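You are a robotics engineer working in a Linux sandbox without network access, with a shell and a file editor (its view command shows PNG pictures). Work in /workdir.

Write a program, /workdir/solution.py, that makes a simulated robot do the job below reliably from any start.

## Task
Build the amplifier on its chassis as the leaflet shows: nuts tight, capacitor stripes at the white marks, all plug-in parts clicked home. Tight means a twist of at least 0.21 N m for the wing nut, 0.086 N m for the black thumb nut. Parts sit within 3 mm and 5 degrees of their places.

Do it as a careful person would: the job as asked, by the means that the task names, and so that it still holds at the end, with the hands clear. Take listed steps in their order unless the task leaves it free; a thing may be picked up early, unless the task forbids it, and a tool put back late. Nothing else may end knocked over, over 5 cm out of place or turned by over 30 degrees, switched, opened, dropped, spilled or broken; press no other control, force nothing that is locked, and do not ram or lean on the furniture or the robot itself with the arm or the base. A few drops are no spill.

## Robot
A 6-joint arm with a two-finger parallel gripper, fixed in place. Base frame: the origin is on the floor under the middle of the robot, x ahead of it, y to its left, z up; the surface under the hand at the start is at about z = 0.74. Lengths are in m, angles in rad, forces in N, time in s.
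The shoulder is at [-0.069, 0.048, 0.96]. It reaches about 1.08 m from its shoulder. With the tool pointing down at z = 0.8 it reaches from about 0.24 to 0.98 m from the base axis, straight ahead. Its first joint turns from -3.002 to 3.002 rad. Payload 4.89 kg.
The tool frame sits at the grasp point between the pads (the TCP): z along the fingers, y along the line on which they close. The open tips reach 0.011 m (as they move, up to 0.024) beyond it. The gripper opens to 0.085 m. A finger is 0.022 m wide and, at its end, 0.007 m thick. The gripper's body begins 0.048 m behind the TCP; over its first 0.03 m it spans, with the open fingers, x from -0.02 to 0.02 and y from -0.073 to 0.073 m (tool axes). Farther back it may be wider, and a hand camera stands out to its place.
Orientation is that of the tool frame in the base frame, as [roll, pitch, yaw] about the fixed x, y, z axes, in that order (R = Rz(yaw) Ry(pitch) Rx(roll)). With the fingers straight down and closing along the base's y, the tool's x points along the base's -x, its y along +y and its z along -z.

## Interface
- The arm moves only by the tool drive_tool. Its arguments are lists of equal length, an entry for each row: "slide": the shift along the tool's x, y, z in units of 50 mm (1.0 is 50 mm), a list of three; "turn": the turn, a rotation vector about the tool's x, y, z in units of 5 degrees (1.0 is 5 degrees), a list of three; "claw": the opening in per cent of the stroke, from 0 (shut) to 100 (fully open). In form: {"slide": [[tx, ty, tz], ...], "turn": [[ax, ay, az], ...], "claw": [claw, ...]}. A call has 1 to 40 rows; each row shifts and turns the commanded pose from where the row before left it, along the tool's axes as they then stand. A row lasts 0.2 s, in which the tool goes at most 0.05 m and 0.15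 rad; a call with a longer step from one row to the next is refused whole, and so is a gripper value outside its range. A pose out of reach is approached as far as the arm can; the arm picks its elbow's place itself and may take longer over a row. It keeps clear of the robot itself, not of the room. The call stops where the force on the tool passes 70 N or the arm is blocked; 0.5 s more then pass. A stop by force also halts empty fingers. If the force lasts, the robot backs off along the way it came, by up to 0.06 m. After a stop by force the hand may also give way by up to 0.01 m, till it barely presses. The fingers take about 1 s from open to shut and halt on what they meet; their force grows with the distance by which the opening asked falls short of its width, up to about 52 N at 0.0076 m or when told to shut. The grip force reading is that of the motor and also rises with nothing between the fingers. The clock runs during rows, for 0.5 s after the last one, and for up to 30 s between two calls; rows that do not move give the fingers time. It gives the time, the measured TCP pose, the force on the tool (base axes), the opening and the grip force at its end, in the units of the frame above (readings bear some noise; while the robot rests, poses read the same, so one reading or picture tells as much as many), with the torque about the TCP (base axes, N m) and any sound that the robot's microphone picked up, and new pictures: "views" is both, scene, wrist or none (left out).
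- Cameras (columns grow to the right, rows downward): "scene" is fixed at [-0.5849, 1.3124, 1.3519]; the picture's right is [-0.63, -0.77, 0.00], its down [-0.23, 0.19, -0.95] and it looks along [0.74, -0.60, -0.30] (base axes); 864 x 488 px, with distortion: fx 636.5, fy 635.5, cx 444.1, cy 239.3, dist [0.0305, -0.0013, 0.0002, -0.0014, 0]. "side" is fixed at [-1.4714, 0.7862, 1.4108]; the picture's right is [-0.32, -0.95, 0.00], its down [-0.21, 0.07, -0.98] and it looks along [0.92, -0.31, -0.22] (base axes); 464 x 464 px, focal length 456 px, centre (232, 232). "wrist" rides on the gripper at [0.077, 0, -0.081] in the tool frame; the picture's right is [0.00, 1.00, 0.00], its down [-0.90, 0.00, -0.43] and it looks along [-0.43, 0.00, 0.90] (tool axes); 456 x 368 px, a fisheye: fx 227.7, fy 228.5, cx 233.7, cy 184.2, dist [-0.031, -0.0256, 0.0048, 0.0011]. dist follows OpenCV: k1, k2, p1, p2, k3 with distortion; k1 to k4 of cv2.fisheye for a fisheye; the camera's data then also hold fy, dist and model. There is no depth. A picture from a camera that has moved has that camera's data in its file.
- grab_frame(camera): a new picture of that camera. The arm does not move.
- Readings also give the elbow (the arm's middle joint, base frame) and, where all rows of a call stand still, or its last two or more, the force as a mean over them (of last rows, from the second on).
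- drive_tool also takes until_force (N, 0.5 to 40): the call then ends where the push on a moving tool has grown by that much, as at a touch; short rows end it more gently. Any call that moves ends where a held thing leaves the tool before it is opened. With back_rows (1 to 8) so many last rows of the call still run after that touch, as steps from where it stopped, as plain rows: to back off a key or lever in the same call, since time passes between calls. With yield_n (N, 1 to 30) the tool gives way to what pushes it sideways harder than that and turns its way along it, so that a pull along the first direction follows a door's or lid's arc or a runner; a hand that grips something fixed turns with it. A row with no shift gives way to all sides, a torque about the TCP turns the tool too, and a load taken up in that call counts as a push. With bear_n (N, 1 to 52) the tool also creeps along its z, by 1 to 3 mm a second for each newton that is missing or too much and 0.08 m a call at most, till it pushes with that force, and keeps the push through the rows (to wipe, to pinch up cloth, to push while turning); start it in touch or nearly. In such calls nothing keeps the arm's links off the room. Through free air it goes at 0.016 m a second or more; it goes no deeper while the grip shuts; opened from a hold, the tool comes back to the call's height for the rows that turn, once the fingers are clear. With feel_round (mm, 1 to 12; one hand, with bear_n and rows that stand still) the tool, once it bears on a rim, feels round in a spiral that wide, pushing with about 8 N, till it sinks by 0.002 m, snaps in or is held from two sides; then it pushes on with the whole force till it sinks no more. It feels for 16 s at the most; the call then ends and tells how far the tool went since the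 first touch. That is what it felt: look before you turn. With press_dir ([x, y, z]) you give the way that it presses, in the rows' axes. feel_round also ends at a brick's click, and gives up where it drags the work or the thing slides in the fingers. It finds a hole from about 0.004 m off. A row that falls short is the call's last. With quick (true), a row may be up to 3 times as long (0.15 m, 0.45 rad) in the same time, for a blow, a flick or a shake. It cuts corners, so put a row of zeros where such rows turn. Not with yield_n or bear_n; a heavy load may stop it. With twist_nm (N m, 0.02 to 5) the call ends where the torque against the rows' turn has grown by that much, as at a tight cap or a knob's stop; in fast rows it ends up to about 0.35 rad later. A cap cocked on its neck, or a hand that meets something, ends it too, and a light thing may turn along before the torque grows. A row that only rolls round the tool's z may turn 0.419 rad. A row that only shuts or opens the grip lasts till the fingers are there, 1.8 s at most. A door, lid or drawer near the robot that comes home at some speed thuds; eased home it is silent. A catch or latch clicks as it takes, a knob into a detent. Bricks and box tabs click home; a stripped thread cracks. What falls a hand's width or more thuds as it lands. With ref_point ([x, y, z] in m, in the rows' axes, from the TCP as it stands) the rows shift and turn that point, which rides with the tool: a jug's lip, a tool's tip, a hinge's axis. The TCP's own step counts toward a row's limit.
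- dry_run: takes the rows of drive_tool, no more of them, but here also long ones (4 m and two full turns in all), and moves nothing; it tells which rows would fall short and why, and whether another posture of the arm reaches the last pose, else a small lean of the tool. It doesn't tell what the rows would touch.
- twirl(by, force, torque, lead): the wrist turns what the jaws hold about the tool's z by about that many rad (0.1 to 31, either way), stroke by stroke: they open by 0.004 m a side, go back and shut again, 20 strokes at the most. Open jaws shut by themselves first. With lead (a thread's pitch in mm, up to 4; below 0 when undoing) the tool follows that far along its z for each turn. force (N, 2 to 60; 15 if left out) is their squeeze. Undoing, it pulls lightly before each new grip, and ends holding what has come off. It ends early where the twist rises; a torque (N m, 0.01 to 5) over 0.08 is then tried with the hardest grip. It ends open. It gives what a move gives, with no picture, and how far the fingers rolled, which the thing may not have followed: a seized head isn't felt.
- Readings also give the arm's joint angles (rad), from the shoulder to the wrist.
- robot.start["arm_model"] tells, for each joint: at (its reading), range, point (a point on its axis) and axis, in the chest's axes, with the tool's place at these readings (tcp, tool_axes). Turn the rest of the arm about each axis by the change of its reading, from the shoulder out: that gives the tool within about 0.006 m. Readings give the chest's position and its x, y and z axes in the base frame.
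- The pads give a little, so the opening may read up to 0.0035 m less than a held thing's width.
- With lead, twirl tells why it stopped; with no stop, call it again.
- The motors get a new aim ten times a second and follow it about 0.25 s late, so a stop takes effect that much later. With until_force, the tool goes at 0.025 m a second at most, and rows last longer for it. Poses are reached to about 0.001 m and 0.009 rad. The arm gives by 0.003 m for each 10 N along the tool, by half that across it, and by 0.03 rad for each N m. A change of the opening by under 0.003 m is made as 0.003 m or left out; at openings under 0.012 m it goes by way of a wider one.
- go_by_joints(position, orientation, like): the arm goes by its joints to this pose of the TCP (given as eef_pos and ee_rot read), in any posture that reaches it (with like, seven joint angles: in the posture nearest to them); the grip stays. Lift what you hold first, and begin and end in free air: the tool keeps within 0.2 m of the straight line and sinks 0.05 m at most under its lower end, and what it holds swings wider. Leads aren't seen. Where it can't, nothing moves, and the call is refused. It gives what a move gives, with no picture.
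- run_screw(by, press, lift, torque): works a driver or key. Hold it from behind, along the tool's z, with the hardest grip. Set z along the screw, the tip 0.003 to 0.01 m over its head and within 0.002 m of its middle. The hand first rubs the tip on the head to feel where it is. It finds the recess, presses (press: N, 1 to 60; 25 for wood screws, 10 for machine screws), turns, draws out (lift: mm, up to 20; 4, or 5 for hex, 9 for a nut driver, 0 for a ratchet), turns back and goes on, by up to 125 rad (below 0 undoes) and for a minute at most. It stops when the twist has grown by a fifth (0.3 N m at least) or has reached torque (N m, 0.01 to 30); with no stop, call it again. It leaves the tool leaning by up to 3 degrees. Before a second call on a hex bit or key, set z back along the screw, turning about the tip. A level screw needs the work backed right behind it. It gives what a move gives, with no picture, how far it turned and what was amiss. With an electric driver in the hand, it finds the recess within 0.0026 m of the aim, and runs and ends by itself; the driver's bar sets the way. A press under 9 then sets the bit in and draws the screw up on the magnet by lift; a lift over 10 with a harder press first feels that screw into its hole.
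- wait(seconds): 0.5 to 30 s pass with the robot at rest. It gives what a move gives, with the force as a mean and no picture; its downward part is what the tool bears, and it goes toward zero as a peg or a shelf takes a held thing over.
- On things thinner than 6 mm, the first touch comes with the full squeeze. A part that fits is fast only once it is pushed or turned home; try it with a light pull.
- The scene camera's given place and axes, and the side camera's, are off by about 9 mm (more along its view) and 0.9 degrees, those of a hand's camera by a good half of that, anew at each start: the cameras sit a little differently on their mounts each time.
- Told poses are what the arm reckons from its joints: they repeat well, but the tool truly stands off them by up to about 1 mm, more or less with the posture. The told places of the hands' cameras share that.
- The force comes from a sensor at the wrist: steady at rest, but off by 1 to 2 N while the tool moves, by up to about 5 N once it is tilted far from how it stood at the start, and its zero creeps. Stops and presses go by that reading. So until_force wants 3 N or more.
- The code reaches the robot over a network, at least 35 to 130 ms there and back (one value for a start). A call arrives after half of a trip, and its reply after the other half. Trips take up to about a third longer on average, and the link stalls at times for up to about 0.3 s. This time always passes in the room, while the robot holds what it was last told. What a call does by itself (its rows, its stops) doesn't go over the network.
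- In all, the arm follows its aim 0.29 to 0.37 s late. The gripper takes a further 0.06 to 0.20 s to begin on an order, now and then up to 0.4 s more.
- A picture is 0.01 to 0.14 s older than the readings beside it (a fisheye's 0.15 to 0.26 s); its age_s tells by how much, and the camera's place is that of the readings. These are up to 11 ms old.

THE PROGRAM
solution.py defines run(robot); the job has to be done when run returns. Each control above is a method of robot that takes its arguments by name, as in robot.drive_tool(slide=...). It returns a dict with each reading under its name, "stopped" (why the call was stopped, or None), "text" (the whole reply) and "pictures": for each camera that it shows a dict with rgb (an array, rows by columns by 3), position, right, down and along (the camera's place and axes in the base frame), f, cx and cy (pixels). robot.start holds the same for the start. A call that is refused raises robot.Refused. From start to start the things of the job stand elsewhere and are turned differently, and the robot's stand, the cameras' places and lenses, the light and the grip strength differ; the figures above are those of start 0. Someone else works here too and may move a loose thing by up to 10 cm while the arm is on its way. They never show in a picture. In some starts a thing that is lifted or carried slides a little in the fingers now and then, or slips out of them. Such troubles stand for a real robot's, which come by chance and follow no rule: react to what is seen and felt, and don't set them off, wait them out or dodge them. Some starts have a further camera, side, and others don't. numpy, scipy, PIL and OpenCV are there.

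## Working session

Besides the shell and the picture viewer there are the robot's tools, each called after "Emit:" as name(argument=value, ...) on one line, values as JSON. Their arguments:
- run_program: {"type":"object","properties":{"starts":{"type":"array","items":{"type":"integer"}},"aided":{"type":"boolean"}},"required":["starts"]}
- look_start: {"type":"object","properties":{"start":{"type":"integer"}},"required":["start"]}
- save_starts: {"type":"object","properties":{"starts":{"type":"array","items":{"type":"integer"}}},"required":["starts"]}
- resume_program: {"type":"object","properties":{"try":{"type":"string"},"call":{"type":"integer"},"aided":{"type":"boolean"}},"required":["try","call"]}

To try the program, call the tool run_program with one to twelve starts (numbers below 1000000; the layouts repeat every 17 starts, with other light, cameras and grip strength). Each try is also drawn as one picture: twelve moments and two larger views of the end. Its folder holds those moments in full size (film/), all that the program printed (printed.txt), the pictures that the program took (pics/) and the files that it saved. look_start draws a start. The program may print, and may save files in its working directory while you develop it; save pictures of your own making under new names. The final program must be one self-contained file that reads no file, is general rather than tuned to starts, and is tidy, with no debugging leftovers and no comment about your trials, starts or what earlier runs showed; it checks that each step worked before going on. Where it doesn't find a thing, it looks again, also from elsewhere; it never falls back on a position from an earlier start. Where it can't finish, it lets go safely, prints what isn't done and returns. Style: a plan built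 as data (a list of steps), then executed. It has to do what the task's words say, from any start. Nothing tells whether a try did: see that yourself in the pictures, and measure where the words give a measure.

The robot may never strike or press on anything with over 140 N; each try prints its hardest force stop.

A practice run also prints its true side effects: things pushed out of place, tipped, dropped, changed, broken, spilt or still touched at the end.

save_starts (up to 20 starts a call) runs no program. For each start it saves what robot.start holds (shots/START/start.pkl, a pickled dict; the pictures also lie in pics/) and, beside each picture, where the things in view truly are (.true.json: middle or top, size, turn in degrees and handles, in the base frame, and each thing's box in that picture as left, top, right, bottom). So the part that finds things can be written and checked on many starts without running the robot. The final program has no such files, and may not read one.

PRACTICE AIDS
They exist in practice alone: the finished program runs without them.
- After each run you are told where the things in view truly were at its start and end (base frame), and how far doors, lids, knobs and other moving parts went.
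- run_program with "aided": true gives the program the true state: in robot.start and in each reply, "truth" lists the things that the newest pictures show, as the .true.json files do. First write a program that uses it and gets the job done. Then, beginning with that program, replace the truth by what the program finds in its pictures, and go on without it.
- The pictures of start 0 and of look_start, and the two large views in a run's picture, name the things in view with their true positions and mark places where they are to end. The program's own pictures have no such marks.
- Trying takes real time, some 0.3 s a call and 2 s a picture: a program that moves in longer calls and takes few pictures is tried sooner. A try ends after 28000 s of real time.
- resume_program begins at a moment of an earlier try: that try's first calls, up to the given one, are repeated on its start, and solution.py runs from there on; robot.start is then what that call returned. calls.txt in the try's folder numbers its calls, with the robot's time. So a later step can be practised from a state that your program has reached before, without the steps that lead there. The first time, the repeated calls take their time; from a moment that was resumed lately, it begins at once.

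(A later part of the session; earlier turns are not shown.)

```bash
cd /workdir; sed -n '2,22p' runs/041_start35/log.txt | cut -c1-180; grep "take cost" -B1 runs/041_start35/log.txt | cut -c1-180 | tail -5; echo; sed -n '/== ring/,/== clamp/p' runs/041_start42/log.txt | cut -c1-200;  echo; sed -n '/== ring/,/== clamp/p' runs/041_start39/log.txt | grep -v "==\|take"| cut -c1-200
```

```text
35 == rubber pad on the bolt clock 71 real 107
39  examine rubber pad->rubber pad merit 1.28 at [-306.2, -55.2, 22.0] moved [-2.2, -2.0, -0.0] z [-0.0, -0.0, 1.0]  | true ubber pad d[-0.1, -1.7, -0.4] tilt 0
39  take cost -0.70 lean 0/0 w56 tip [-0.0, 0.0, 4.0]
48    hover [0.0, 0.1, -0.0] 0.64 gap 0.0557 F [-0.5, 0.3, 0.1]
49   stop: stopped in row 23: the held thing left the tool; the command [-0.1, 0.3, -0.3] 0.0504
49 !! Setback: the arm stopped: stopped in row 23: the held thing left the tool; the commanded pose is now the measured one.
50 == rubber pad on the bolt clock 122 real 160
54  enter 2 views rubber pad [] 1s
54  examine rubber pad->rubber pad merit 0.38 at [-136.0, -8.6, 2.0] moved [-19.5, 6.7, -0.0] z [0.0, 0.0, 1.0] DOUBT 
72  enter 9 views rubber pad [(0.34, [156.5, 448.7, 22.0])] 7s
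72  examine rubber pad->rubber pad merit 0.00 at [156.5, 448.7, 22.0] moved [0.0, 0.0, 0.0] z [0.0, 0.0, 1.0] DOUBT 
72 draw need at least one array to concatenate
72  enter 9 views rubber pad [] 1s
120  enter 24 views rubber pad [(0.39, [-545.2, 94.5, 2.0])] 5s
124  enter 2 views rubber pad [(0.4, [-549.2, 64.8, 22.0])] 0s
124  examine rubber pad->rubber pad merit 0.49 at [-549.7, 91.9, 2.0] moved [-5.1, 1.3, 0.0] z [0.0, 0.0, 1.0] DOUBT 
128  enter 2 views rubber pad [(0.45, [-550.4, 95.1, 2.0])] 0s
128  examine rubber pad->rubber pad merit 0.04 at [-549.2, 64.8, 22.0] moved [0.0, 0.0, 0.0] z [0.0, 0.0, 1.0] DOUBT 
128  enter 24 views rubber pad [] 1s
132  enter 2 views rubber pad [(0.44, [-541.6, 95.2, 22.0])] 0s
132  examine rubber pad->rubber pad merit 0.48 at [-550.6, 90.7, 2.0] moved [-3.2, -3.0, 0.0] z [-0.0, 0.0, 1.0] DOUBT 
243  examine rubber pad->rubber pad merit 0.50 at [-549.7, 91.3, 2.0] moved [-4.9, -4.0, 0.0] z [0.0, -0.0, 1.0]  
243  take cost -0.28 lean 0/0 w56 tip [0.0, 0.0, 1.0]
--
481  examine rubber pad->rubber pad merit 0.52 at [-549.6, 91.6, 2.0] moved [-1.7, -4.2, 0.0] z [-0.0, 0.0, 1.0]  
481  take cost -0.28 lean 0/0 w56 tip [-0.0, 0.0, 3.0]

83 == ring transformer on the pad clock 175 real 232
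87  examine ring transformer->ring transformer merit 1.10 at [-343.6, -203.5, 15.1] moved [0.2, -0.8, -0.0] z [-0.0, -0.0, 1.0]  | true ansformer d[0.1, 0.2, 0.6] tilt 0
87  take cost -1.00 lean 0/0 w58 tip [-0.0, 0.0, 24.0]
96    hover [-0.0, 0.0, -0.0] 0.52 gap 0.0562 F [-0.1, 0.2, -3.6]
97   stop: stopped in row 6: the held thing left the tool; the commande [0.0, 0.5, -0.3] 0.0372
97 !! Setback: the arm stopped: stopped in row 6: the held thing left the tool; the commanded pose is now the measured one.
98 == ring transformer on the pad clock 212 real 273
102  enter 2 views ring transformer [(0.6, [-308.4, -154.4, 15.1])] 0s
102  examine ring transformer->ring transformer merit -0.88 at [-244.1, -86.5, 15.1] moved [0.0, 0.0, 0.0] z [0.0, 0.0, -1.0] DOUBT 
106  examine ring transformer->ring transformer merit 1.03 at [-309.4, -154.6, 15.1] moved [-0.8, 0.6, -0.0] z [-0.0, -0.0, 1.0]  | true ansformer d[-0.1, 0.5, 0.6] tilt 0
106  take cost -1.00 lean 0/0 w58 tip [-0.0, 0.0, 24.0]
115    hover [0.2, 0.1, 0.0] 0.49 gap 0.0574 F [0.4, -0.1, -3.4]
119   hold [-0.3, 0.1, 0.2] [0.0, 0.2, -0.0] 0.39 [2.9, 0.0, -1.9] [0.0, 4.8, -0.0] 0.62 | true ansformer d[0.7, 1.1, 0.4] tilt 0
120   lined up: off [0.0, -0.3] [-1.4, 3.3, -3.1]
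120   base [-0.1, -0.0, -0.0] 0.40
144   sink 22.4:0 20.6:-0 18.9:-0 17.0:-0 14.9:-0 13.0:-0 10.8:-0 8.5:-0 6.7:-0 4.8:-0 2.7:-0 0.8:-0 -0.1:3 -0.2:7 F [-1.0, -0.9, 4.6]
149 == clamp disc on the transformer clock 298 real 337

87  examine ring transformer->ring transformer merit 1.19 at [-308.7, -180.5, 15.1] moved [0.4, -0.9, -0.0] z [0.0, -0.0, 1.0]  | true ansformer d[-0.8, 0.1, 0.8] tilt 0
96    hover [0.0, 0.0, -0.0] 0.58 gap 0.058 F [0.1, 0.7, -4.1]
100   hold [-0.3, 0.3, 0.0] [0.0, 0.1, 0.0] 0.35 [3.0, 0.2, -2.3] [0.4, 5.8, -0.0] 0.65 | true ansformer d[-0.1, 0.2, 0.6] tilt 0
100 !! Setback: the ring transformer has slid in the fingers.
105   sink 0.0:2 F [-0.1, 1.2, -0.2]
112  examine ring transformer->ring transformer merit 1.16 at [-309.9, -176.0, 15.1] moved [1.8, 4.3, -4.0] z [0.0, -0.0, 1.0]  | true ansformer d[-0.4, 0.1, 0.8] tilt 0
121    hover [0.1, -0.0, -0.0] 0.58 gap 0.058 F [-0.4, 0.7, -3.8]
125   hold [0.3, 0.3, 0.1] [0.0, 0.1, -0.0] 0.31 [3.2, 0.3, -1.9] [0.3, 5.6, -0.0] 0.60 | true ansformer d[-1.0, 0.4, 1.0] tilt 0
125 !! Setback: the ring transformer has slid in the fingers.
131   sink -0.8:0 -0.8:3 F [-0.5, 1.1, -0.4]
138  examine ring transformer->ring transformer merit 1.18 at [-310.5, -171.9, 15.1] moved [2.4, 3.3, -4.3] z [0.0, -0.0, 1.0]  | true ansformer d[0.1, 0.4, 0.8] tilt 0
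147    hover [-0.0, 0.0, -0.0] 0.58 gap 0.058 F [0.6, 1.4, -3.8]
151   hold [0.3, 0.3, 0.1] [0.0, 0.1, 0.0] 0.31 [3.5, 0.2, -2.2] [0.1, 6.2, -0.0] 0.64 | true ansformer d[-0.2, 0.3, 1.2] tilt 0
151 !! Setback: the ring transformer has slid in the fingers.
156   sink 0.0:3 F [-0.1, 1.0, -0.2]
163  examine ring transformer->ring transformer merit 1.15 at [-312.1, -167.9, 15.1] moved [1.4, 3.7, -4.6] z [0.0, -0.0, 1.0]  | true ansformer d[-0.3, 0.4, 0.8] tilt 0
172    hover [0.0, -0.2, -0.0] 0.60 gap 0.058 F [0.9, 1.2, -4.2]
176   hold [-0.0, 0.3, 0.1] [0.0, 0.1, -0.0] 0.40 [2.9, 0.2, -1.9] [0.0, 5.8, -0.0] 0.61 | true ansformer d[-0.9, 0.7, 0.5] tilt 0
177   lined up: off [0.2, 0.1] [-4.0, -0.8, 1.3]
177   base [-0.5, -0.2, -0.0] 0.52
201   sink 22.9:-1 20.7:-0 19.0:-0 16.7:-0 14.6:0 12.8:-0 10.6:-0 8.8:-0 6.6:-0 4.6:-0 2.8:-0 0.8:-0 0.3:3 0.3:8 F [-0.8, 0.7, 4.9]
```

View /workdir/runs/041_start35/film.png

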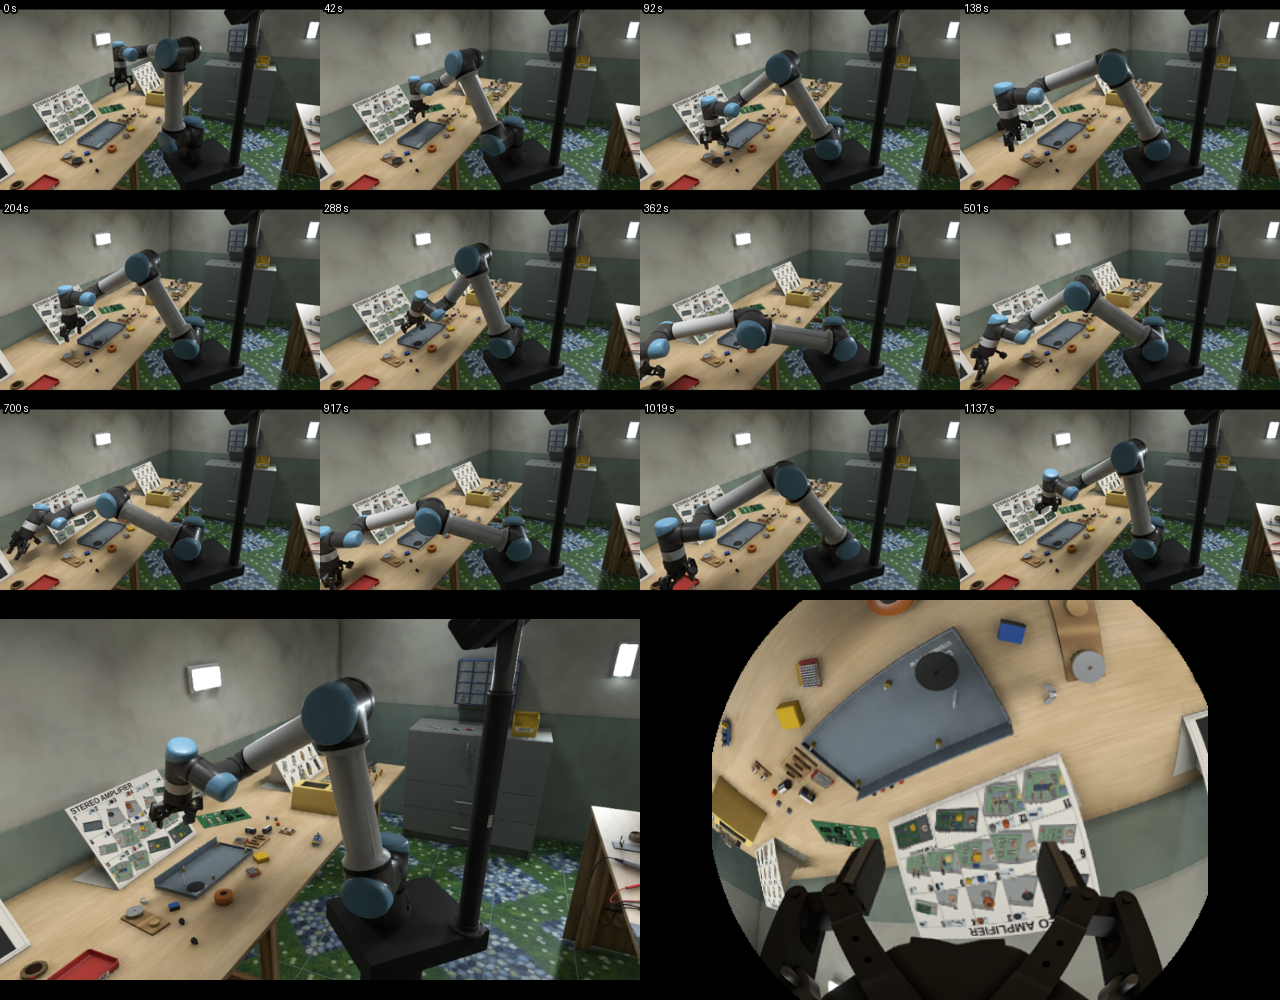

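```bash
cd /workdir; for s in 34 36 37 38 39 40 41 42 43 44 45; do grep "  hold" runs/041_start$s/log.txt | sed "s/^/$s /"; done | python3 -c "
import sys,re
for l in sys.stdin:
    v=re.findall(r'\[([^\]]*)\]',l); a=[[float(x) for x in q.split(',')] for q in v]; f=re.findall(r'\] (-?\d\.\d\d)',l); t=re.findall(r'tilt (\d+)',l)
    if len(a)<5 or max(map(abs,a[4]))>1.7 or float(f[1])-float(f[0])>.15 or (t and 2<int(t[0])<10) or max(map(abs,a[0]))>1.2: print(l.strip()[:170])
"; echo; sed -n '/== back fuse/,$p' runs/041_start41/log.txt | grep -v "take cost\|hover\|heard\|  hold\|lined\|==" | cut -c1-150
```

```text
34 100   hold [-0.4, 0.1, 0.1] [0.0, 0.2, -0.0] 0.32 [3.2, -0.1, -2.4] [0.0, 6.0, 0.0] 0.55 | true ansformer d[0.0, 0.0, 0.5] tilt 0
36 101   hold [-0.8, -0.3, 0.1] [-0.0, 0.2, -0.0] 0.46 [2.8, -0.1, -2.6] [-0.2, 5.5, 0.0] 0.68 | true ansformer d[0.7, -0.1, 0.6] tilt 0
37 101   hold [1.5, -0.3, -0.2] [-0.0, -0.1, 0.0] 0.49 [2.9, -0.2, -1.1] [0.2, 6.1, -0.0] 0.63 | true ansformer d[-1.5, 0.1, 0.8] tilt 0
38 101   hold [-0.2, 0.4, 0.1] [0.0, 0.2, 0.0] 0.52 [3.4, 0.5, -2.7] [0.5, 5.1, -0.0] 0.69 | true ansformer d[-0.4, 0.3, 0.1] tilt 0
39 100   hold [-0.3, 0.3, 0.0] [0.0, 0.1, 0.0] 0.35 [3.0, 0.2, -2.3] [0.4, 5.8, -0.0] 0.65 | true ansformer d[-0.1, 0.2, 0.6] tilt 0
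39 125   hold [0.3, 0.3, 0.1] [0.0, 0.1, -0.0] 0.31 [3.2, 0.3, -1.9] [0.3, 5.6, -0.0] 0.60 | true ansformer d[-1.0, 0.4, 1.0] tilt 0
39 151   hold [0.3, 0.3, 0.1] [0.0, 0.1, 0.0] 0.31 [3.5, 0.2, -2.2] [0.1, 6.2, -0.0] 0.64 | true ansformer d[-0.2, 0.3, 1.2] tilt 0
39 176   hold [-0.0, 0.3, 0.1] [0.0, 0.1, -0.0] 0.40 [2.9, 0.2, -1.9] [0.0, 5.8, -0.0] 0.61 | true ansformer d[-0.9, 0.7, 0.5] tilt 0
39 2719   hold [-0.3, 0.3, 0.2] [0.0, -0.0, 0.0] 0.13 [-1.4, 0.2, 1.6] [0.2, -1.7, 0.0] 0.18
40 101   hold [-0.2, 0.4, -0.0] [0.0, 0.1, -0.0] 0.50 [2.7, 0.5, -2.2] [0.2, 5.7, -0.0] 0.69 | true ansformer d[-0.8, 0.2, 0.7] tilt 0
41 99   hold [0.0, 0.3, 0.3] [-0.0, 0.2, -0.0] 0.44 [3.2, 0.3, -1.9] [0.1, 5.8, -0.0] 0.67 | true ansformer d[0.6, 1.6, 0.3] tilt 0
41 1359   hold [0.6, 0.4, -0.9] [0.0, -0.1, -0.1] 0.68 [0.8, 0.4, -1.2] [0.1, -0.1, -0.2] 0.68 | true use cover d[-0.9, 1.9, 0.6] tilt 0
41 1667   hold [-0.2, 0.3, 0.0] [0.0, -0.0, 0.0] 0.42 [-0.8, 0.2, 0.6] [0.1, -1.5, 0.0] 0.43 | true bbed knob d[1.2, 0.7, -1.9] tilt 0
41 1702   hold [-0.5, 0.3, 0.3] [0.0, -0.0, 0.0] 0.16 [-1.9, 0.4, 2.1] [0.0, -0.9, 0.0] 0.28
42 119   hold [-0.3, 0.1, 0.2] [0.0, 0.2, -0.0] 0.39 [2.9, 0.0, -1.9] [0.0, 4.8, -0.0] 0.62 | true ansformer d[0.7, 1.1, 0.4] tilt 0
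43 100   hold [-0.7, 0.1, 0.3] [0.0, 0.2, -0.0] 0.47 [2.6, 0.1, -2.0] [0.0, 5.6, -0.0] 0.67 | true ansformer d[-0.1, 0.1, -1.1] tilt 0
44 1264   hold [0.1, 0.4, -0.1] [-0.0, -0.0, 0.1] 0.13 [4.2, 0.0, -6.3] [-0.2, 0.0, 0.3] 0.36 | true amic fuse d[-1.7, 0.2, 0.3] tilt 15
45 100   hold [-0.3, 0.0, 0.1] [-0.0, 0.1, 0.0] 0.45 [2.9, -0.0, -2.1] [-0.0, 6.3, 0.0] 0.68 | true ansformer d[0.5, 1.4, 0.3] tilt 0

1180  examine fuse->fuse merit 1.06 at [485.7, -165.3, 13.1] moved [-0.6, 0.4, -0.0] z [1.0, 0.0, -0.0]  | true amic fuse d[0.3, 1.2, 0.3] tilt 14
1194   base [-1.2, 0.4, -0.0] 0.63
1197   sink 5.3:1 4.8:2 F [-2.5, -2.2, 2.7]
1200   PRESS
1214   sink -0.9:0 -2.1:1 -3.0:0 -4.0:0 -4.5:2 -5.3:4 -5.5:5 -6.0:6 -6.3:7 -7.7:7* F [-1.5, -2.0, 7.8]
1221  examine fuse->fuse merit 0.86 at [481.1, -134.8, 13.1] moved [-0.2, 0.1, -0.0] z [1.0, 0.0, -0.0]  | true amic fuse d[-0.4, 0.5, 0.3] tilt 15
1235   base [0.3, 0.3, -0.0] 0.69
1239   sink 5.2:1 4.8:1 4.5:2 F [-3.8, -3.6, 3.1]
1242   PRESS
1256   sink -1.3:-0 -2.2:-0 -3.2:-0 -3.9:0 -4.4:2 -5.1:5 -5.3:5 -5.8:7 -6.5:9 -7.9:7* F [0.4, -1.9, 7.5]
1263  examine relay->relay merit 1.29 at [-238.7, 51.2, 6.4] moved [-0.1, -0.2, -0.0] z [0.0, 1.0, 0.0]  | true lue relay d[-0.3, 1.0, 0.6] tilt 90
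1281   sink -0.9:0 -2.1:0 -3.1:0 -3.5:1 -3.6:4 F [0.6, 1.8, 3.1]
1288  examine relay->relay merit 1.15 at [-240.3, -114.9, 13.1] moved [-0.1, 0.6, -1.2] z [-0.0, 0.0, 1.0]  | true lue relay d[0.5, 0.4, -0.6] tilt 0
1301   base [-0.1, -0.2, -0.0] 0.52
1311   sink 6.0:0 5.6:3 5.2:6 5.3:11 5.4:16 5.4:20 5.4:26 5.2:28 0.3:23* F [-5.1, -7.2, 23.0]
1321  examine fuse cover->fuse cover merit 1.52 at [574.1, 49.8, 9.2] moved [-1.7, 0.4, -0.0] z [0.0, 0.0, 1.0]  | true use cover d[-0.1, 0.8, 0.4] ti
1339   sink -1.0:-0 -2.3:-0 -3.4:0 -4.0:0 -4.9:1 -5.0:3 F [-0.4, -1.5, 2.9]
1346  examine fuse cover->fuse cover merit 1.46 at [370.5, -115.9, 9.2] moved [-0.5, 0.3, -0.3] z [-0.0, 0.0, 1.0]  | true use cover d[0.6, -0.1, 0.4]
1360   base [0.1, 0.2, -0.0] 0.62
1371   sink 9.8:-0 7.7:-0 5.8:-0 3.7:-0 2.0:1 1.9:4 1.9:9 1.8:14 1.8:18 0.9:21* F [-4.9, -5.7, 22.0]
1382  examine capacitor->capacitor merit 1.22 at [329.6, 7.0, 12.5] moved [-0.8, 0.3, -0.0] z [1.0, -0.0, -0.0]  | true capacitor d[0.1, 0.5, 0.7] til
1400   sink -0.7:0 -2.0:0 -3.2:1 -4.1:1 -5.1:0 -5.1:3 F [-1.0, 2.5, 0.1]
1407  examine capacitor->capacitor merit 0.89 at [295.5, 60.8, 19.9] moved [0.2, 1.1, 0.1] z [-0.0, 0.0, 1.0]  | true capacitor d[-0.0, 0.7, 0.1] tilt
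1422   base [0.0, 0.2, -0.0] 0.45
1431   sink 8.5:-0 7.6:2 6.6:5 6.1:8 5.6:11 3.8:12 3.4:15 -0.1:13* F [-3.8, -6.6, 12.9]
1443  examine capacitor->capacitor merit 1.11 at [428.7, -14.1, 12.5] moved [0.0, -0.1, -0.0] z [1.0, 0.0, -0.0]  | true capacitor d[0.1, 0.0, 0.7] ti
1461   sink -0.8:-0 -1.8:-0 -3.1:-0 -3.9:0 -4.5:1 -4.5:6 F [1.1, 0.6, 7.4]
1469  examine capacitor->capacitor merit 0.88 at [370.1, -51.3, 19.9] moved [-0.2, 0.3, -0.4] z [-0.0, -0.0, 1.0]  | true capacitor d[0.2, 1.0, 0.1] t
1484   base [-0.0, 0.0, -0.0] 0.57
1494   sink 8.2:1 7.4:3 6.7:5 6.4:9 5.5:13 5.2:16 3.9:17 3.5:20 0.0:17* F [-4.4, -5.3, 17.3]
1504  examine amplifier card->amplifier card merit 0.96 at [121.0, -133.6, 7.1] moved [-0.4, -0.4, 0.0] z [1.0, 0.0, 0.0]  | true fier card d[-0.5, 0.
1517   base [0.1, -0.1, -0.0] 0.40
1527   sink 8.2:0 6.8:3 6.1:5 5.4:10 5.1:13 3.8:15 3.4:20 2.7:23 -0.7:21* F [-3.2, 1.3, 16.0]
1535  examine amplifier card->amplifier card merit 0.95 at [39.6, -144.1, 7.1] moved [0.1, 0.1, -0.0] z [1.0, 0.0, 0.0]  | true fier card d[0.6, 0.8, 
1549   base [-0.3, -0.2, 0.0] 0.44
1557   sink 8.2:0 6.5:1 5.4:4 4.7:7 3.6:10 2.8:13 -0.7:10* F [-0.8, 0.8, 5.6]
1565  examine control board->control board merit 0.90 at [283.8, -221.0, 15.5] moved [0.0, -0.7, -0.0] z [0.0, -0.0, 1.0]  | true rol board d[0.6, 0.5
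1579   base [0.1, 0.4, -0.0] 0.54
1589   sink 4.8:0 4.1:3 3.9:7 3.5:12 3.4:17 3.4:19 3.4:24 3.4:29 3.3:33 F [-9.9, -5.6, 33.3]
1595   PRESS
1610   sink -2.1:-0 -4.1:0 -5.6:2 -5.6:7 -5.7:10 -5.8:15 -5.8:19 -5.9:24 -6.0:28 -6.5:32 -7.0:36* F [-6.5, -5.3, 35.7]
1618  examine grey knob->grey knob merit 1.41 at [153.8, -230.0, 7.5] moved [-0.2, 0.4, -0.0] z [-0.0, 0.0, 1.0]  | true bbed knob d[0.4, 0.7, -0.3] t
1632   base [-2.1, -0.6, 0.0] 0.44
1645   sink 9.9:0 8.0:1 5.8:0 3.8:0 2.0:1 1.1:3 1.1:8 1.0:12 1.0:17 0.9:22 0.8:26 -0.2:29* F [-5.8, -6.3, 28.4]
1654  examine grey knob->grey knob merit 1.27 at [211.9, 55.6, 7.5] moved [0.6, -0.2, -0.0] z [0.0, -0.0, 1.0]  | true bbed knob d[-0.2, 1.0, -0.3] ti
1668   base [-0.0, 0.4, -0.0] 0.43
1680   sink 10.0:0 8.0:0 6.6:2 6.2:7 6.1:10 0.1:4 -0.2:5 -0.3:10 -0.4:15 -0.6:19 -1.3:22* F [-1.8, -6.5, 21.8]
1689  examine orange knob->orange knob merit 1.29 at [379.2, 44.0, 7.5] moved [-0.1, -0.3, 0.0] z [0.0, 0.0, 1.0]  
1703   base [-0.0, 0.2, -0.0] 0.43
1714   sink 9.7:-0 7.8:0 6.9:3 3.9:0 1.8:0 0.7:1 0.5:6 0.5:8 0.4:13 -0.6:16* F [-0.8, -6.5, 16.0]
1720 !! left: 0  real 3926
```

```bash
cd /workdir; wc -l src/*.py dev/*.py; cat src/p00*.py src/p05*.py src/p10*.py
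```

```text
    84 src/p00_head.py
    49 src/p05_hand.py
   173 src/p10_solid.py
   283 src/p20_fit.py
   144 src/p30_models.py
   159 src/p40_arm.py
   233 src/p50_find.py
   275 src/p60_world.py
    66 src/p70_pilot.py
   215 src/p75_scout.py
   171 src/p80_handler.py
   243 src/p90_job.py
    22 dev/ba.py
     3 dev/build.py
    23 dev/collect.py
     6 dev/ed.py
    28 dev/exp.py
    77 dev/exp2.py
    33 dev/geo.py
   123 dev/job.py
    13 dev/leaf.py
    94 dev/lib.py
    25 dev/m_all.py
    29 dev/m_board.py
    18 dev/m_cap.py
    16 dev/m_card.py
    23 dev/m_ch.py
    15 dev/m_ch2.py
    20 dev/m_clip.py
    31 dev/m_fix.py
    13 dev/m_nut.py
    49 dev/m_parts.py
    34 dev/mot.py
     5 dev/ov.py
    33 dev/paints.py
    11 dev/paints2.py
     5 dev/st.py
    15 dev/survey.py
     8 dev/t.py
     7 dev/t2.py
    30 dev/t_find.py
    21 dev/t_id.py
    22 dev/t_plan.py
    21 dev/touch.py
    14 dev/v1.py
     4 dev/v2.py
     7 dev/v3.py
    15 dev/view.py
  3008 total
"""Builds the stereo amplifier on its chassis, in the order of its leaflet.

Every part has a small solid model. The models are fitted to the hand camera's pictures to find
the parts, and they serve to plan grips and ways that are free. The job is the list PLAN.
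"""
import itertools
import math
from dataclasses import dataclass, replace

import cv2
import numpy as np
from scipy.spatial.transform import Rotation

MM = 0.001
DEG = math.pi / 180
X, Y, Z = np.eye(3)
BENCH_HEIGHT = 0.74
HIGH = 1.06


class Setback(Exception):
    """Something went otherwise than planned. Another attempt may mend it."""


class Impasse(Exception):
    """Something went wrong that another attempt would only make worse."""


# ---------------------------------------------------------------- poses (4 x 4 matrices)

def shift(x=0.0, y=0.0, z=0.0):
    pose = np.eye(4)
    pose[:3, 3] = x, y, z
    return pose


def turn(vector):
    pose = np.eye(4)
    pose[:3, :3] = Rotation.from_rotvec(vector).as_matrix()
    return pose


def nudge(six):
    """The pose for a shift (three numbers) and a rotation vector (three more)."""
    return shift(*six[:3]) @ turn(six[3:])


def as_six(pose):
    return np.r_[pose[:3, 3], Rotation.from_matrix(pose[:3, :3]).as_rotvec()]


def inverse(pose):
    back = np.eye(4)
    back[:3, :3] = pose[:3, :3].T
    back[:3, 3] = -pose[:3, 3] @ pose[:3, :3]
    return back


def carry(pose, points):
    return np.asarray(points) @ pose[:3, :3].T + pose[:3, 3]


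def place_of(pose):
    return pose[:3, 3]


def turned_about(pose, point, vector):
    return shift(*point) @ turn(vector) @ shift(*-np.asarray(point)) @ pose


def heading(vector):
    return math.atan2(vector[1], vector[0])


def length(vector):
    return float(np.linalg.norm(vector))


def unit(vectors):
    return vectors / np.maximum(np.linalg.norm(vectors, axis=-1, keepdims=True), 1e-12)


def wrapped(angle):
    return (angle + math.pi) % math.tau - math.pi
# ---------------------------------------------------------------- the gripper's shape

STROKE = 0.085
FINGER_LINK = 0.05715
CAMERA_IN_TOOL = shift(0.0774, 0.0, -0.0814) @ turn(-25.5 * DEG * Y) @ turn(90 * DEG * Z)


def link_angle(gap):
    return math.asin(gap / 2 / FINGER_LINK - 0.096)


def tip_depth(gap):
    """How far the finger tips reach beyond the TCP at this opening."""
    return 0.011 + FINGER_LINK * (math.cos(link_angle(gap)) - math.cos(link_angle(STROKE)))


def finger_solids(gap):
    tip, half = tip_depth(gap) / MM, gap / 2 / MM
    return [Solid('hand', size, span, (0, side * (half + size[1] / 2)))
            for side in (-1, 1)
            for size, span in (((22, 7.5), (tip - 38, tip)), ((16, 13), (tip - 38, tip - 14)),
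                               ((28, 32), (tip - 80, tip - 40)))]


def finger_points(gap):
    """Points on both fingers' skin, and the room that each of them wants."""
    tip, half = tip_depth(gap) / MM, gap / 2 / MM
    points = []
    for back, wide, thick, room, count in (
            (0, 11, 7.5, 0.4, 7), (2, 11, 7.5, 0.4, 3), (4, 11, 7.5, 0.4, 3), (6, 11, 8, 0.4, 3),
            (9, 11, 9, 0.6, 5), (14, 11, 13, 0.8, 5), (22, 11, 13, 1, 3), (30, 11, 14, 1, 3),
            (40, 14, 31, 1, 5), (52, 19, 33, 3, 3), (68, 19, 36, 3, 3)):
        points += [(x * wide, side * (half + y * thick), tip - back, room)
                   for x in np.linspace(-1, 1, count) for side in (-1, 1)
                   for y in ((0, 0.33, 0.67, 1) if back in (0, 40) else (0, 1))]
    return np.array(points) * MM


# Balls (x, y, z, radius) that hold the gripper's body and the camera, with room to spare.
HAND_BALLS = np.array([(0, y, -68, 25) for y in (-45, -22, 0, 22, 45)]
                      + [(0, 0, z, 44) for z in (-105, -135, -165, -195)]
                      + [(84, 0, -92, 25), (58, 0, -106, 20), (-30, 0, -95, 26)]) * MM


def finger_balls(gap):
    """Balls that hold the fingers on their way through the air."""
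    tip, half = tip_depth(gap) / MM, gap / 2 / MM
    return np.array([(0, side * (half + out), tip - back, radius) for side in (-1, 1) for back, out, radius
                     in ((4, 4, 16), (22, 7, 18), (48, 16, 27), (72, 18, 29))]) * MM
# ---------------------------------------------------------------- solid models

# Colour under neutral light, and how far highlights may stray from it.
PAINTS = {
    'bench': ((182, 156, 118), 8), 'hand': ((40, 37, 33), 15), 'wood': ((140, 108, 72), 7),
    'chassis': ((96, 105, 111), 14), 'brass': ((110, 92, 42), 20), 'steel': ((148, 146, 140), 42),
    'black': ((48, 45, 41), 13), 'white': ((196, 190, 176), 22), 'grey': ((118, 114, 108), 20),
    'green': ((45, 96, 57), 11), 'blue': ((55, 82, 136), 26), 'navy': ((54, 51, 53), 17),
    'red': ((122, 48, 41), 19), 'yellow': ((192, 156, 55), 22), 'orange': ((165, 88, 40), 18),
    'fins': ((126, 124, 118), 36), 'gold': ((160, 130, 55), 12), 'paper': ((205, 200, 192), 15),
}
PAINT_NAMES = list(PAINTS)
COLOURS = np.array([colour for colour, _ in PAINTS.values()], float)
GLOSS = np.array([gloss for _, gloss in PAINTS.values()], float)
BENCH, HAND, WOOD, BLACK = (PAINT_NAMES.index(name) for name in ('bench', 'hand', 'wood', 'black'))


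class Circle:
    def __init__(self, radius):
        self.radius = radius
        self.corners = radius * np.array([[math.cos(a), math.sin(a)]
                                          for a in np.arange(12) * math.tau / 12])

    def crossing(self, start, ways):
        """Where rays enter and leave, with the normal and the number of the side at the entry."""
        a, b = np.maximum((ways ** 2).sum(1), 1e-12), ways @ start
        square = b * b - a * (start @ start - self.radius ** 2)
        root = np.sqrt(np.maximum(square, 0))
        enter = np.where(square > 0, (-b - root) / a, 1e3)
        leave = np.where(square > 0, (-b + root) / a, -1e3)
        normal = (start + ways * enter[:, None]) / self.radius
        return enter, leave, normal, np.zeros(len(ways), int)

    def rim(self, spacing):
        count = max(8, int(math.tau * self.radius / spacing))
        angles = (np.arange(count) + 0.5) * math.tau / count
        out = np.c_[np.cos(angles), np.sin(angles)]
        return self.radius * out, out @ [[0, 1], [-1, 0]]

    def uprights(self, eye):
        spread = math.acos(min(1.0, self.radius / max(length(eye), 1e-9)))
        angles = heading(eye) + np.array([-spread, spread])
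        return self.radius * np.c_[np.cos(angles), np.sin(angles)]

    def distance(self, points):
        return np.hypot(points[:, 0], points[:, 1]) - self.radius


class Polygon:
    """Convex, with its corners counter-clockwise."""

    def __init__(self, corners):
        self.corners = np.array(corners, float)
        self.sides = np.roll(self.corners, -1, 0) - self.corners
        self.normals = unit(self.sides) @ [[0, -1], [1, 0]]
        self.offsets = (self.normals * self.corners).sum(1)

    def crossing(self, start, ways):
        slope = ways @ self.normals.T
        t = (self.offsets - self.normals @ start) / np.where(np.abs(slope) < 1e-9, 1e-9, slope)
        entries = np.where(slope <= -1e-9, t, -1e3)
        side = entries.argmax(1)
        return entries.max(1), np.where(slope > -1e-9, t, 1e3).min(1), self.normals[side], side

    def rim(self, spacing):
        points, ways = [], []
        for corner, side in zip(self.corners, self.sides):
            count = max(1, int(length(side) / spacing))
            points.append(corner + np.outer((np.arange(count) + 0.5) / count, side))
            ways.append(np.tile(unit(side), (count, 1)))
        return np.vstack(points), np.vstack(ways)

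    def uprights(self, eye):
        return self.corners

    def distance(self, points):
        return (points @ self.normals.T - self.offsets).max(1)


def outline(size):
    """From millimetres: a diameter, a rectangle's two sides, or a list of corners."""
    if np.ndim(size) == 0:
        return Circle(size * MM / 2)
    if np.ndim(size) == 1:
        return Polygon(np.array([[-1, -1], [1, -1], [1, 1], [-1, 1]]) * size * MM / 2)
    return Polygon(np.array(size) * MM)


class Solid:
    """An outline drawn out along one axis from span[0] to span[1] (mm), perhaps with a bore."""

    def __init__(self, paint, size, span, at=(0, 0), bore=None, axis=2, sharp=True):
        self.paint = PAINT_NAMES.index(paint)
        self.outline = outline(size)
        self.bore = None if bore is None else outline(bore)
        self.low, self.high = span[0] * MM, span[1] * MM
        self.axes = np.roll(np.eye(3), 2 - axis, 0)
        self.origin = np.array([at[0], at[1], 0]) * MM
        self.sharp = sharp
        self.corners = self.outward(self.drawn_out(self.outline.corners, (self.low, self.high)))
        self.middle = (self.corners.min(0) + self.corners.max(0)) / 2
        self.radius = np.linalg.norm(self.corners - self.middle, axis=1).max() * 1.04

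    @staticmethod
    def drawn_out(points, heights):
        return np.vstack([np.c_[points, np.full(len(points), h)] for h in heights])

    def inward(self, points):
        return points @ self.axes.T - self.origin

    def outward(self, points):
        return (points + self.origin) @ self.axes

    def cast(self, eye, ways):
        """For each ray: the depth of its hit (inf for none), the normal and the face's number."""
        start, ways = self.inward(eye), ways @ self.axes.T
        rise = np.where(np.abs(ways[:, 2]) < 1e-9, 1e-9, ways[:, 2])
        ends = np.array([(self.low - start[2]) / rise, (self.high - start[2]) / rise])
        enter, leave, normal, side = self.outline.crossing(start[:2], ways[:, :2])
        on_end = ends.min(0) > enter
        depth, leave = np.maximum(enter, ends.min(0)), np.minimum(leave, ends.max(0))
        normal = np.where(on_end[:, None], np.outer(-np.sign(rise), Z), np.c_[normal, 0 * rise])
        face = np.where(on_end, 0, 2 + side)
        if self.bore is not None:
            first, last, _, _ = self.bore.crossing(start[:2], ways[:, :2])
            inside = (first <= depth) & (depth < last)
            depth, face = np.where(inside, last, depth), np.where(inside, 1, face)
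            normal[inside] = 0
        return np.where((depth < leave) & (depth > 0), depth, np.inf), normal @ self.axes, face

    def edges(self, eye, spacing):
        """Points on the edges that may show from the eye, and the edges' directions."""
        points, ways = [], []
        for shape in filter(None, (self.outline, self.bore)):
            rim, along = shape.rim(spacing)
            points.append(self.drawn_out(rim, (self.low, self.high)))
            ways.append(self.drawn_out(along, (0, 0)))
        count = int((self.high - self.low) / spacing)
        if count:
            heights = self.low + (np.arange(count) + 0.5) / count * (self.high - self.low)
            points.append(self.drawn_out(self.outline.uprights(self.inward(eye)[:2]), heights))
            ways.append(np.tile(Z, (len(points[-1]), 1)))
        return self.outward(np.vstack(points)), np.vstack(ways) @ self.axes

    def distance(self, points):
        local = self.inward(points)
        across = self.outline.distance(local[:, :2])
        if self.bore is not None:
            across = np.maximum(across, -self.bore.distance(local[:, :2]))
        along = np.maximum(self.low - local[:, 2], local[:, 2] - self.high)
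        return (np.hypot(np.maximum(across, 0), np.maximum(along, 0))
                + np.minimum(np.maximum(across, along), 0))


def trace(scene, eye, ways):
    """Casts rays into a list of (solids, pose): depth, paint, face number and normal of each."""
    depth = np.full(len(ways), np.inf)
    paint, face = np.full(len(ways), BENCH), np.zeros(len(ways), int)
    normal = np.tile(Z, (len(ways), 1))
    number = 0
    for solids, pose in scene:
        start, local = carry(inverse(pose), eye), ways @ pose[:3, :3]
        for solid in solids:
            number += 16
            towards = solid.middle - start
            near = np.flatnonzero((local @ towards) ** 2 > towards @ towards - solid.radius ** 2)
            if len(near):
                t, out, side = solid.cast(start, local[near])
                first = t < depth[near] - 1e-6
                hit = near[first]
                depth[hit], paint[hit], face[hit] = t[first], solid.paint, number + side[first]
                normal[hit] = out[first] @ pose[:3, :3].T
    return depth, paint, face, normal
```

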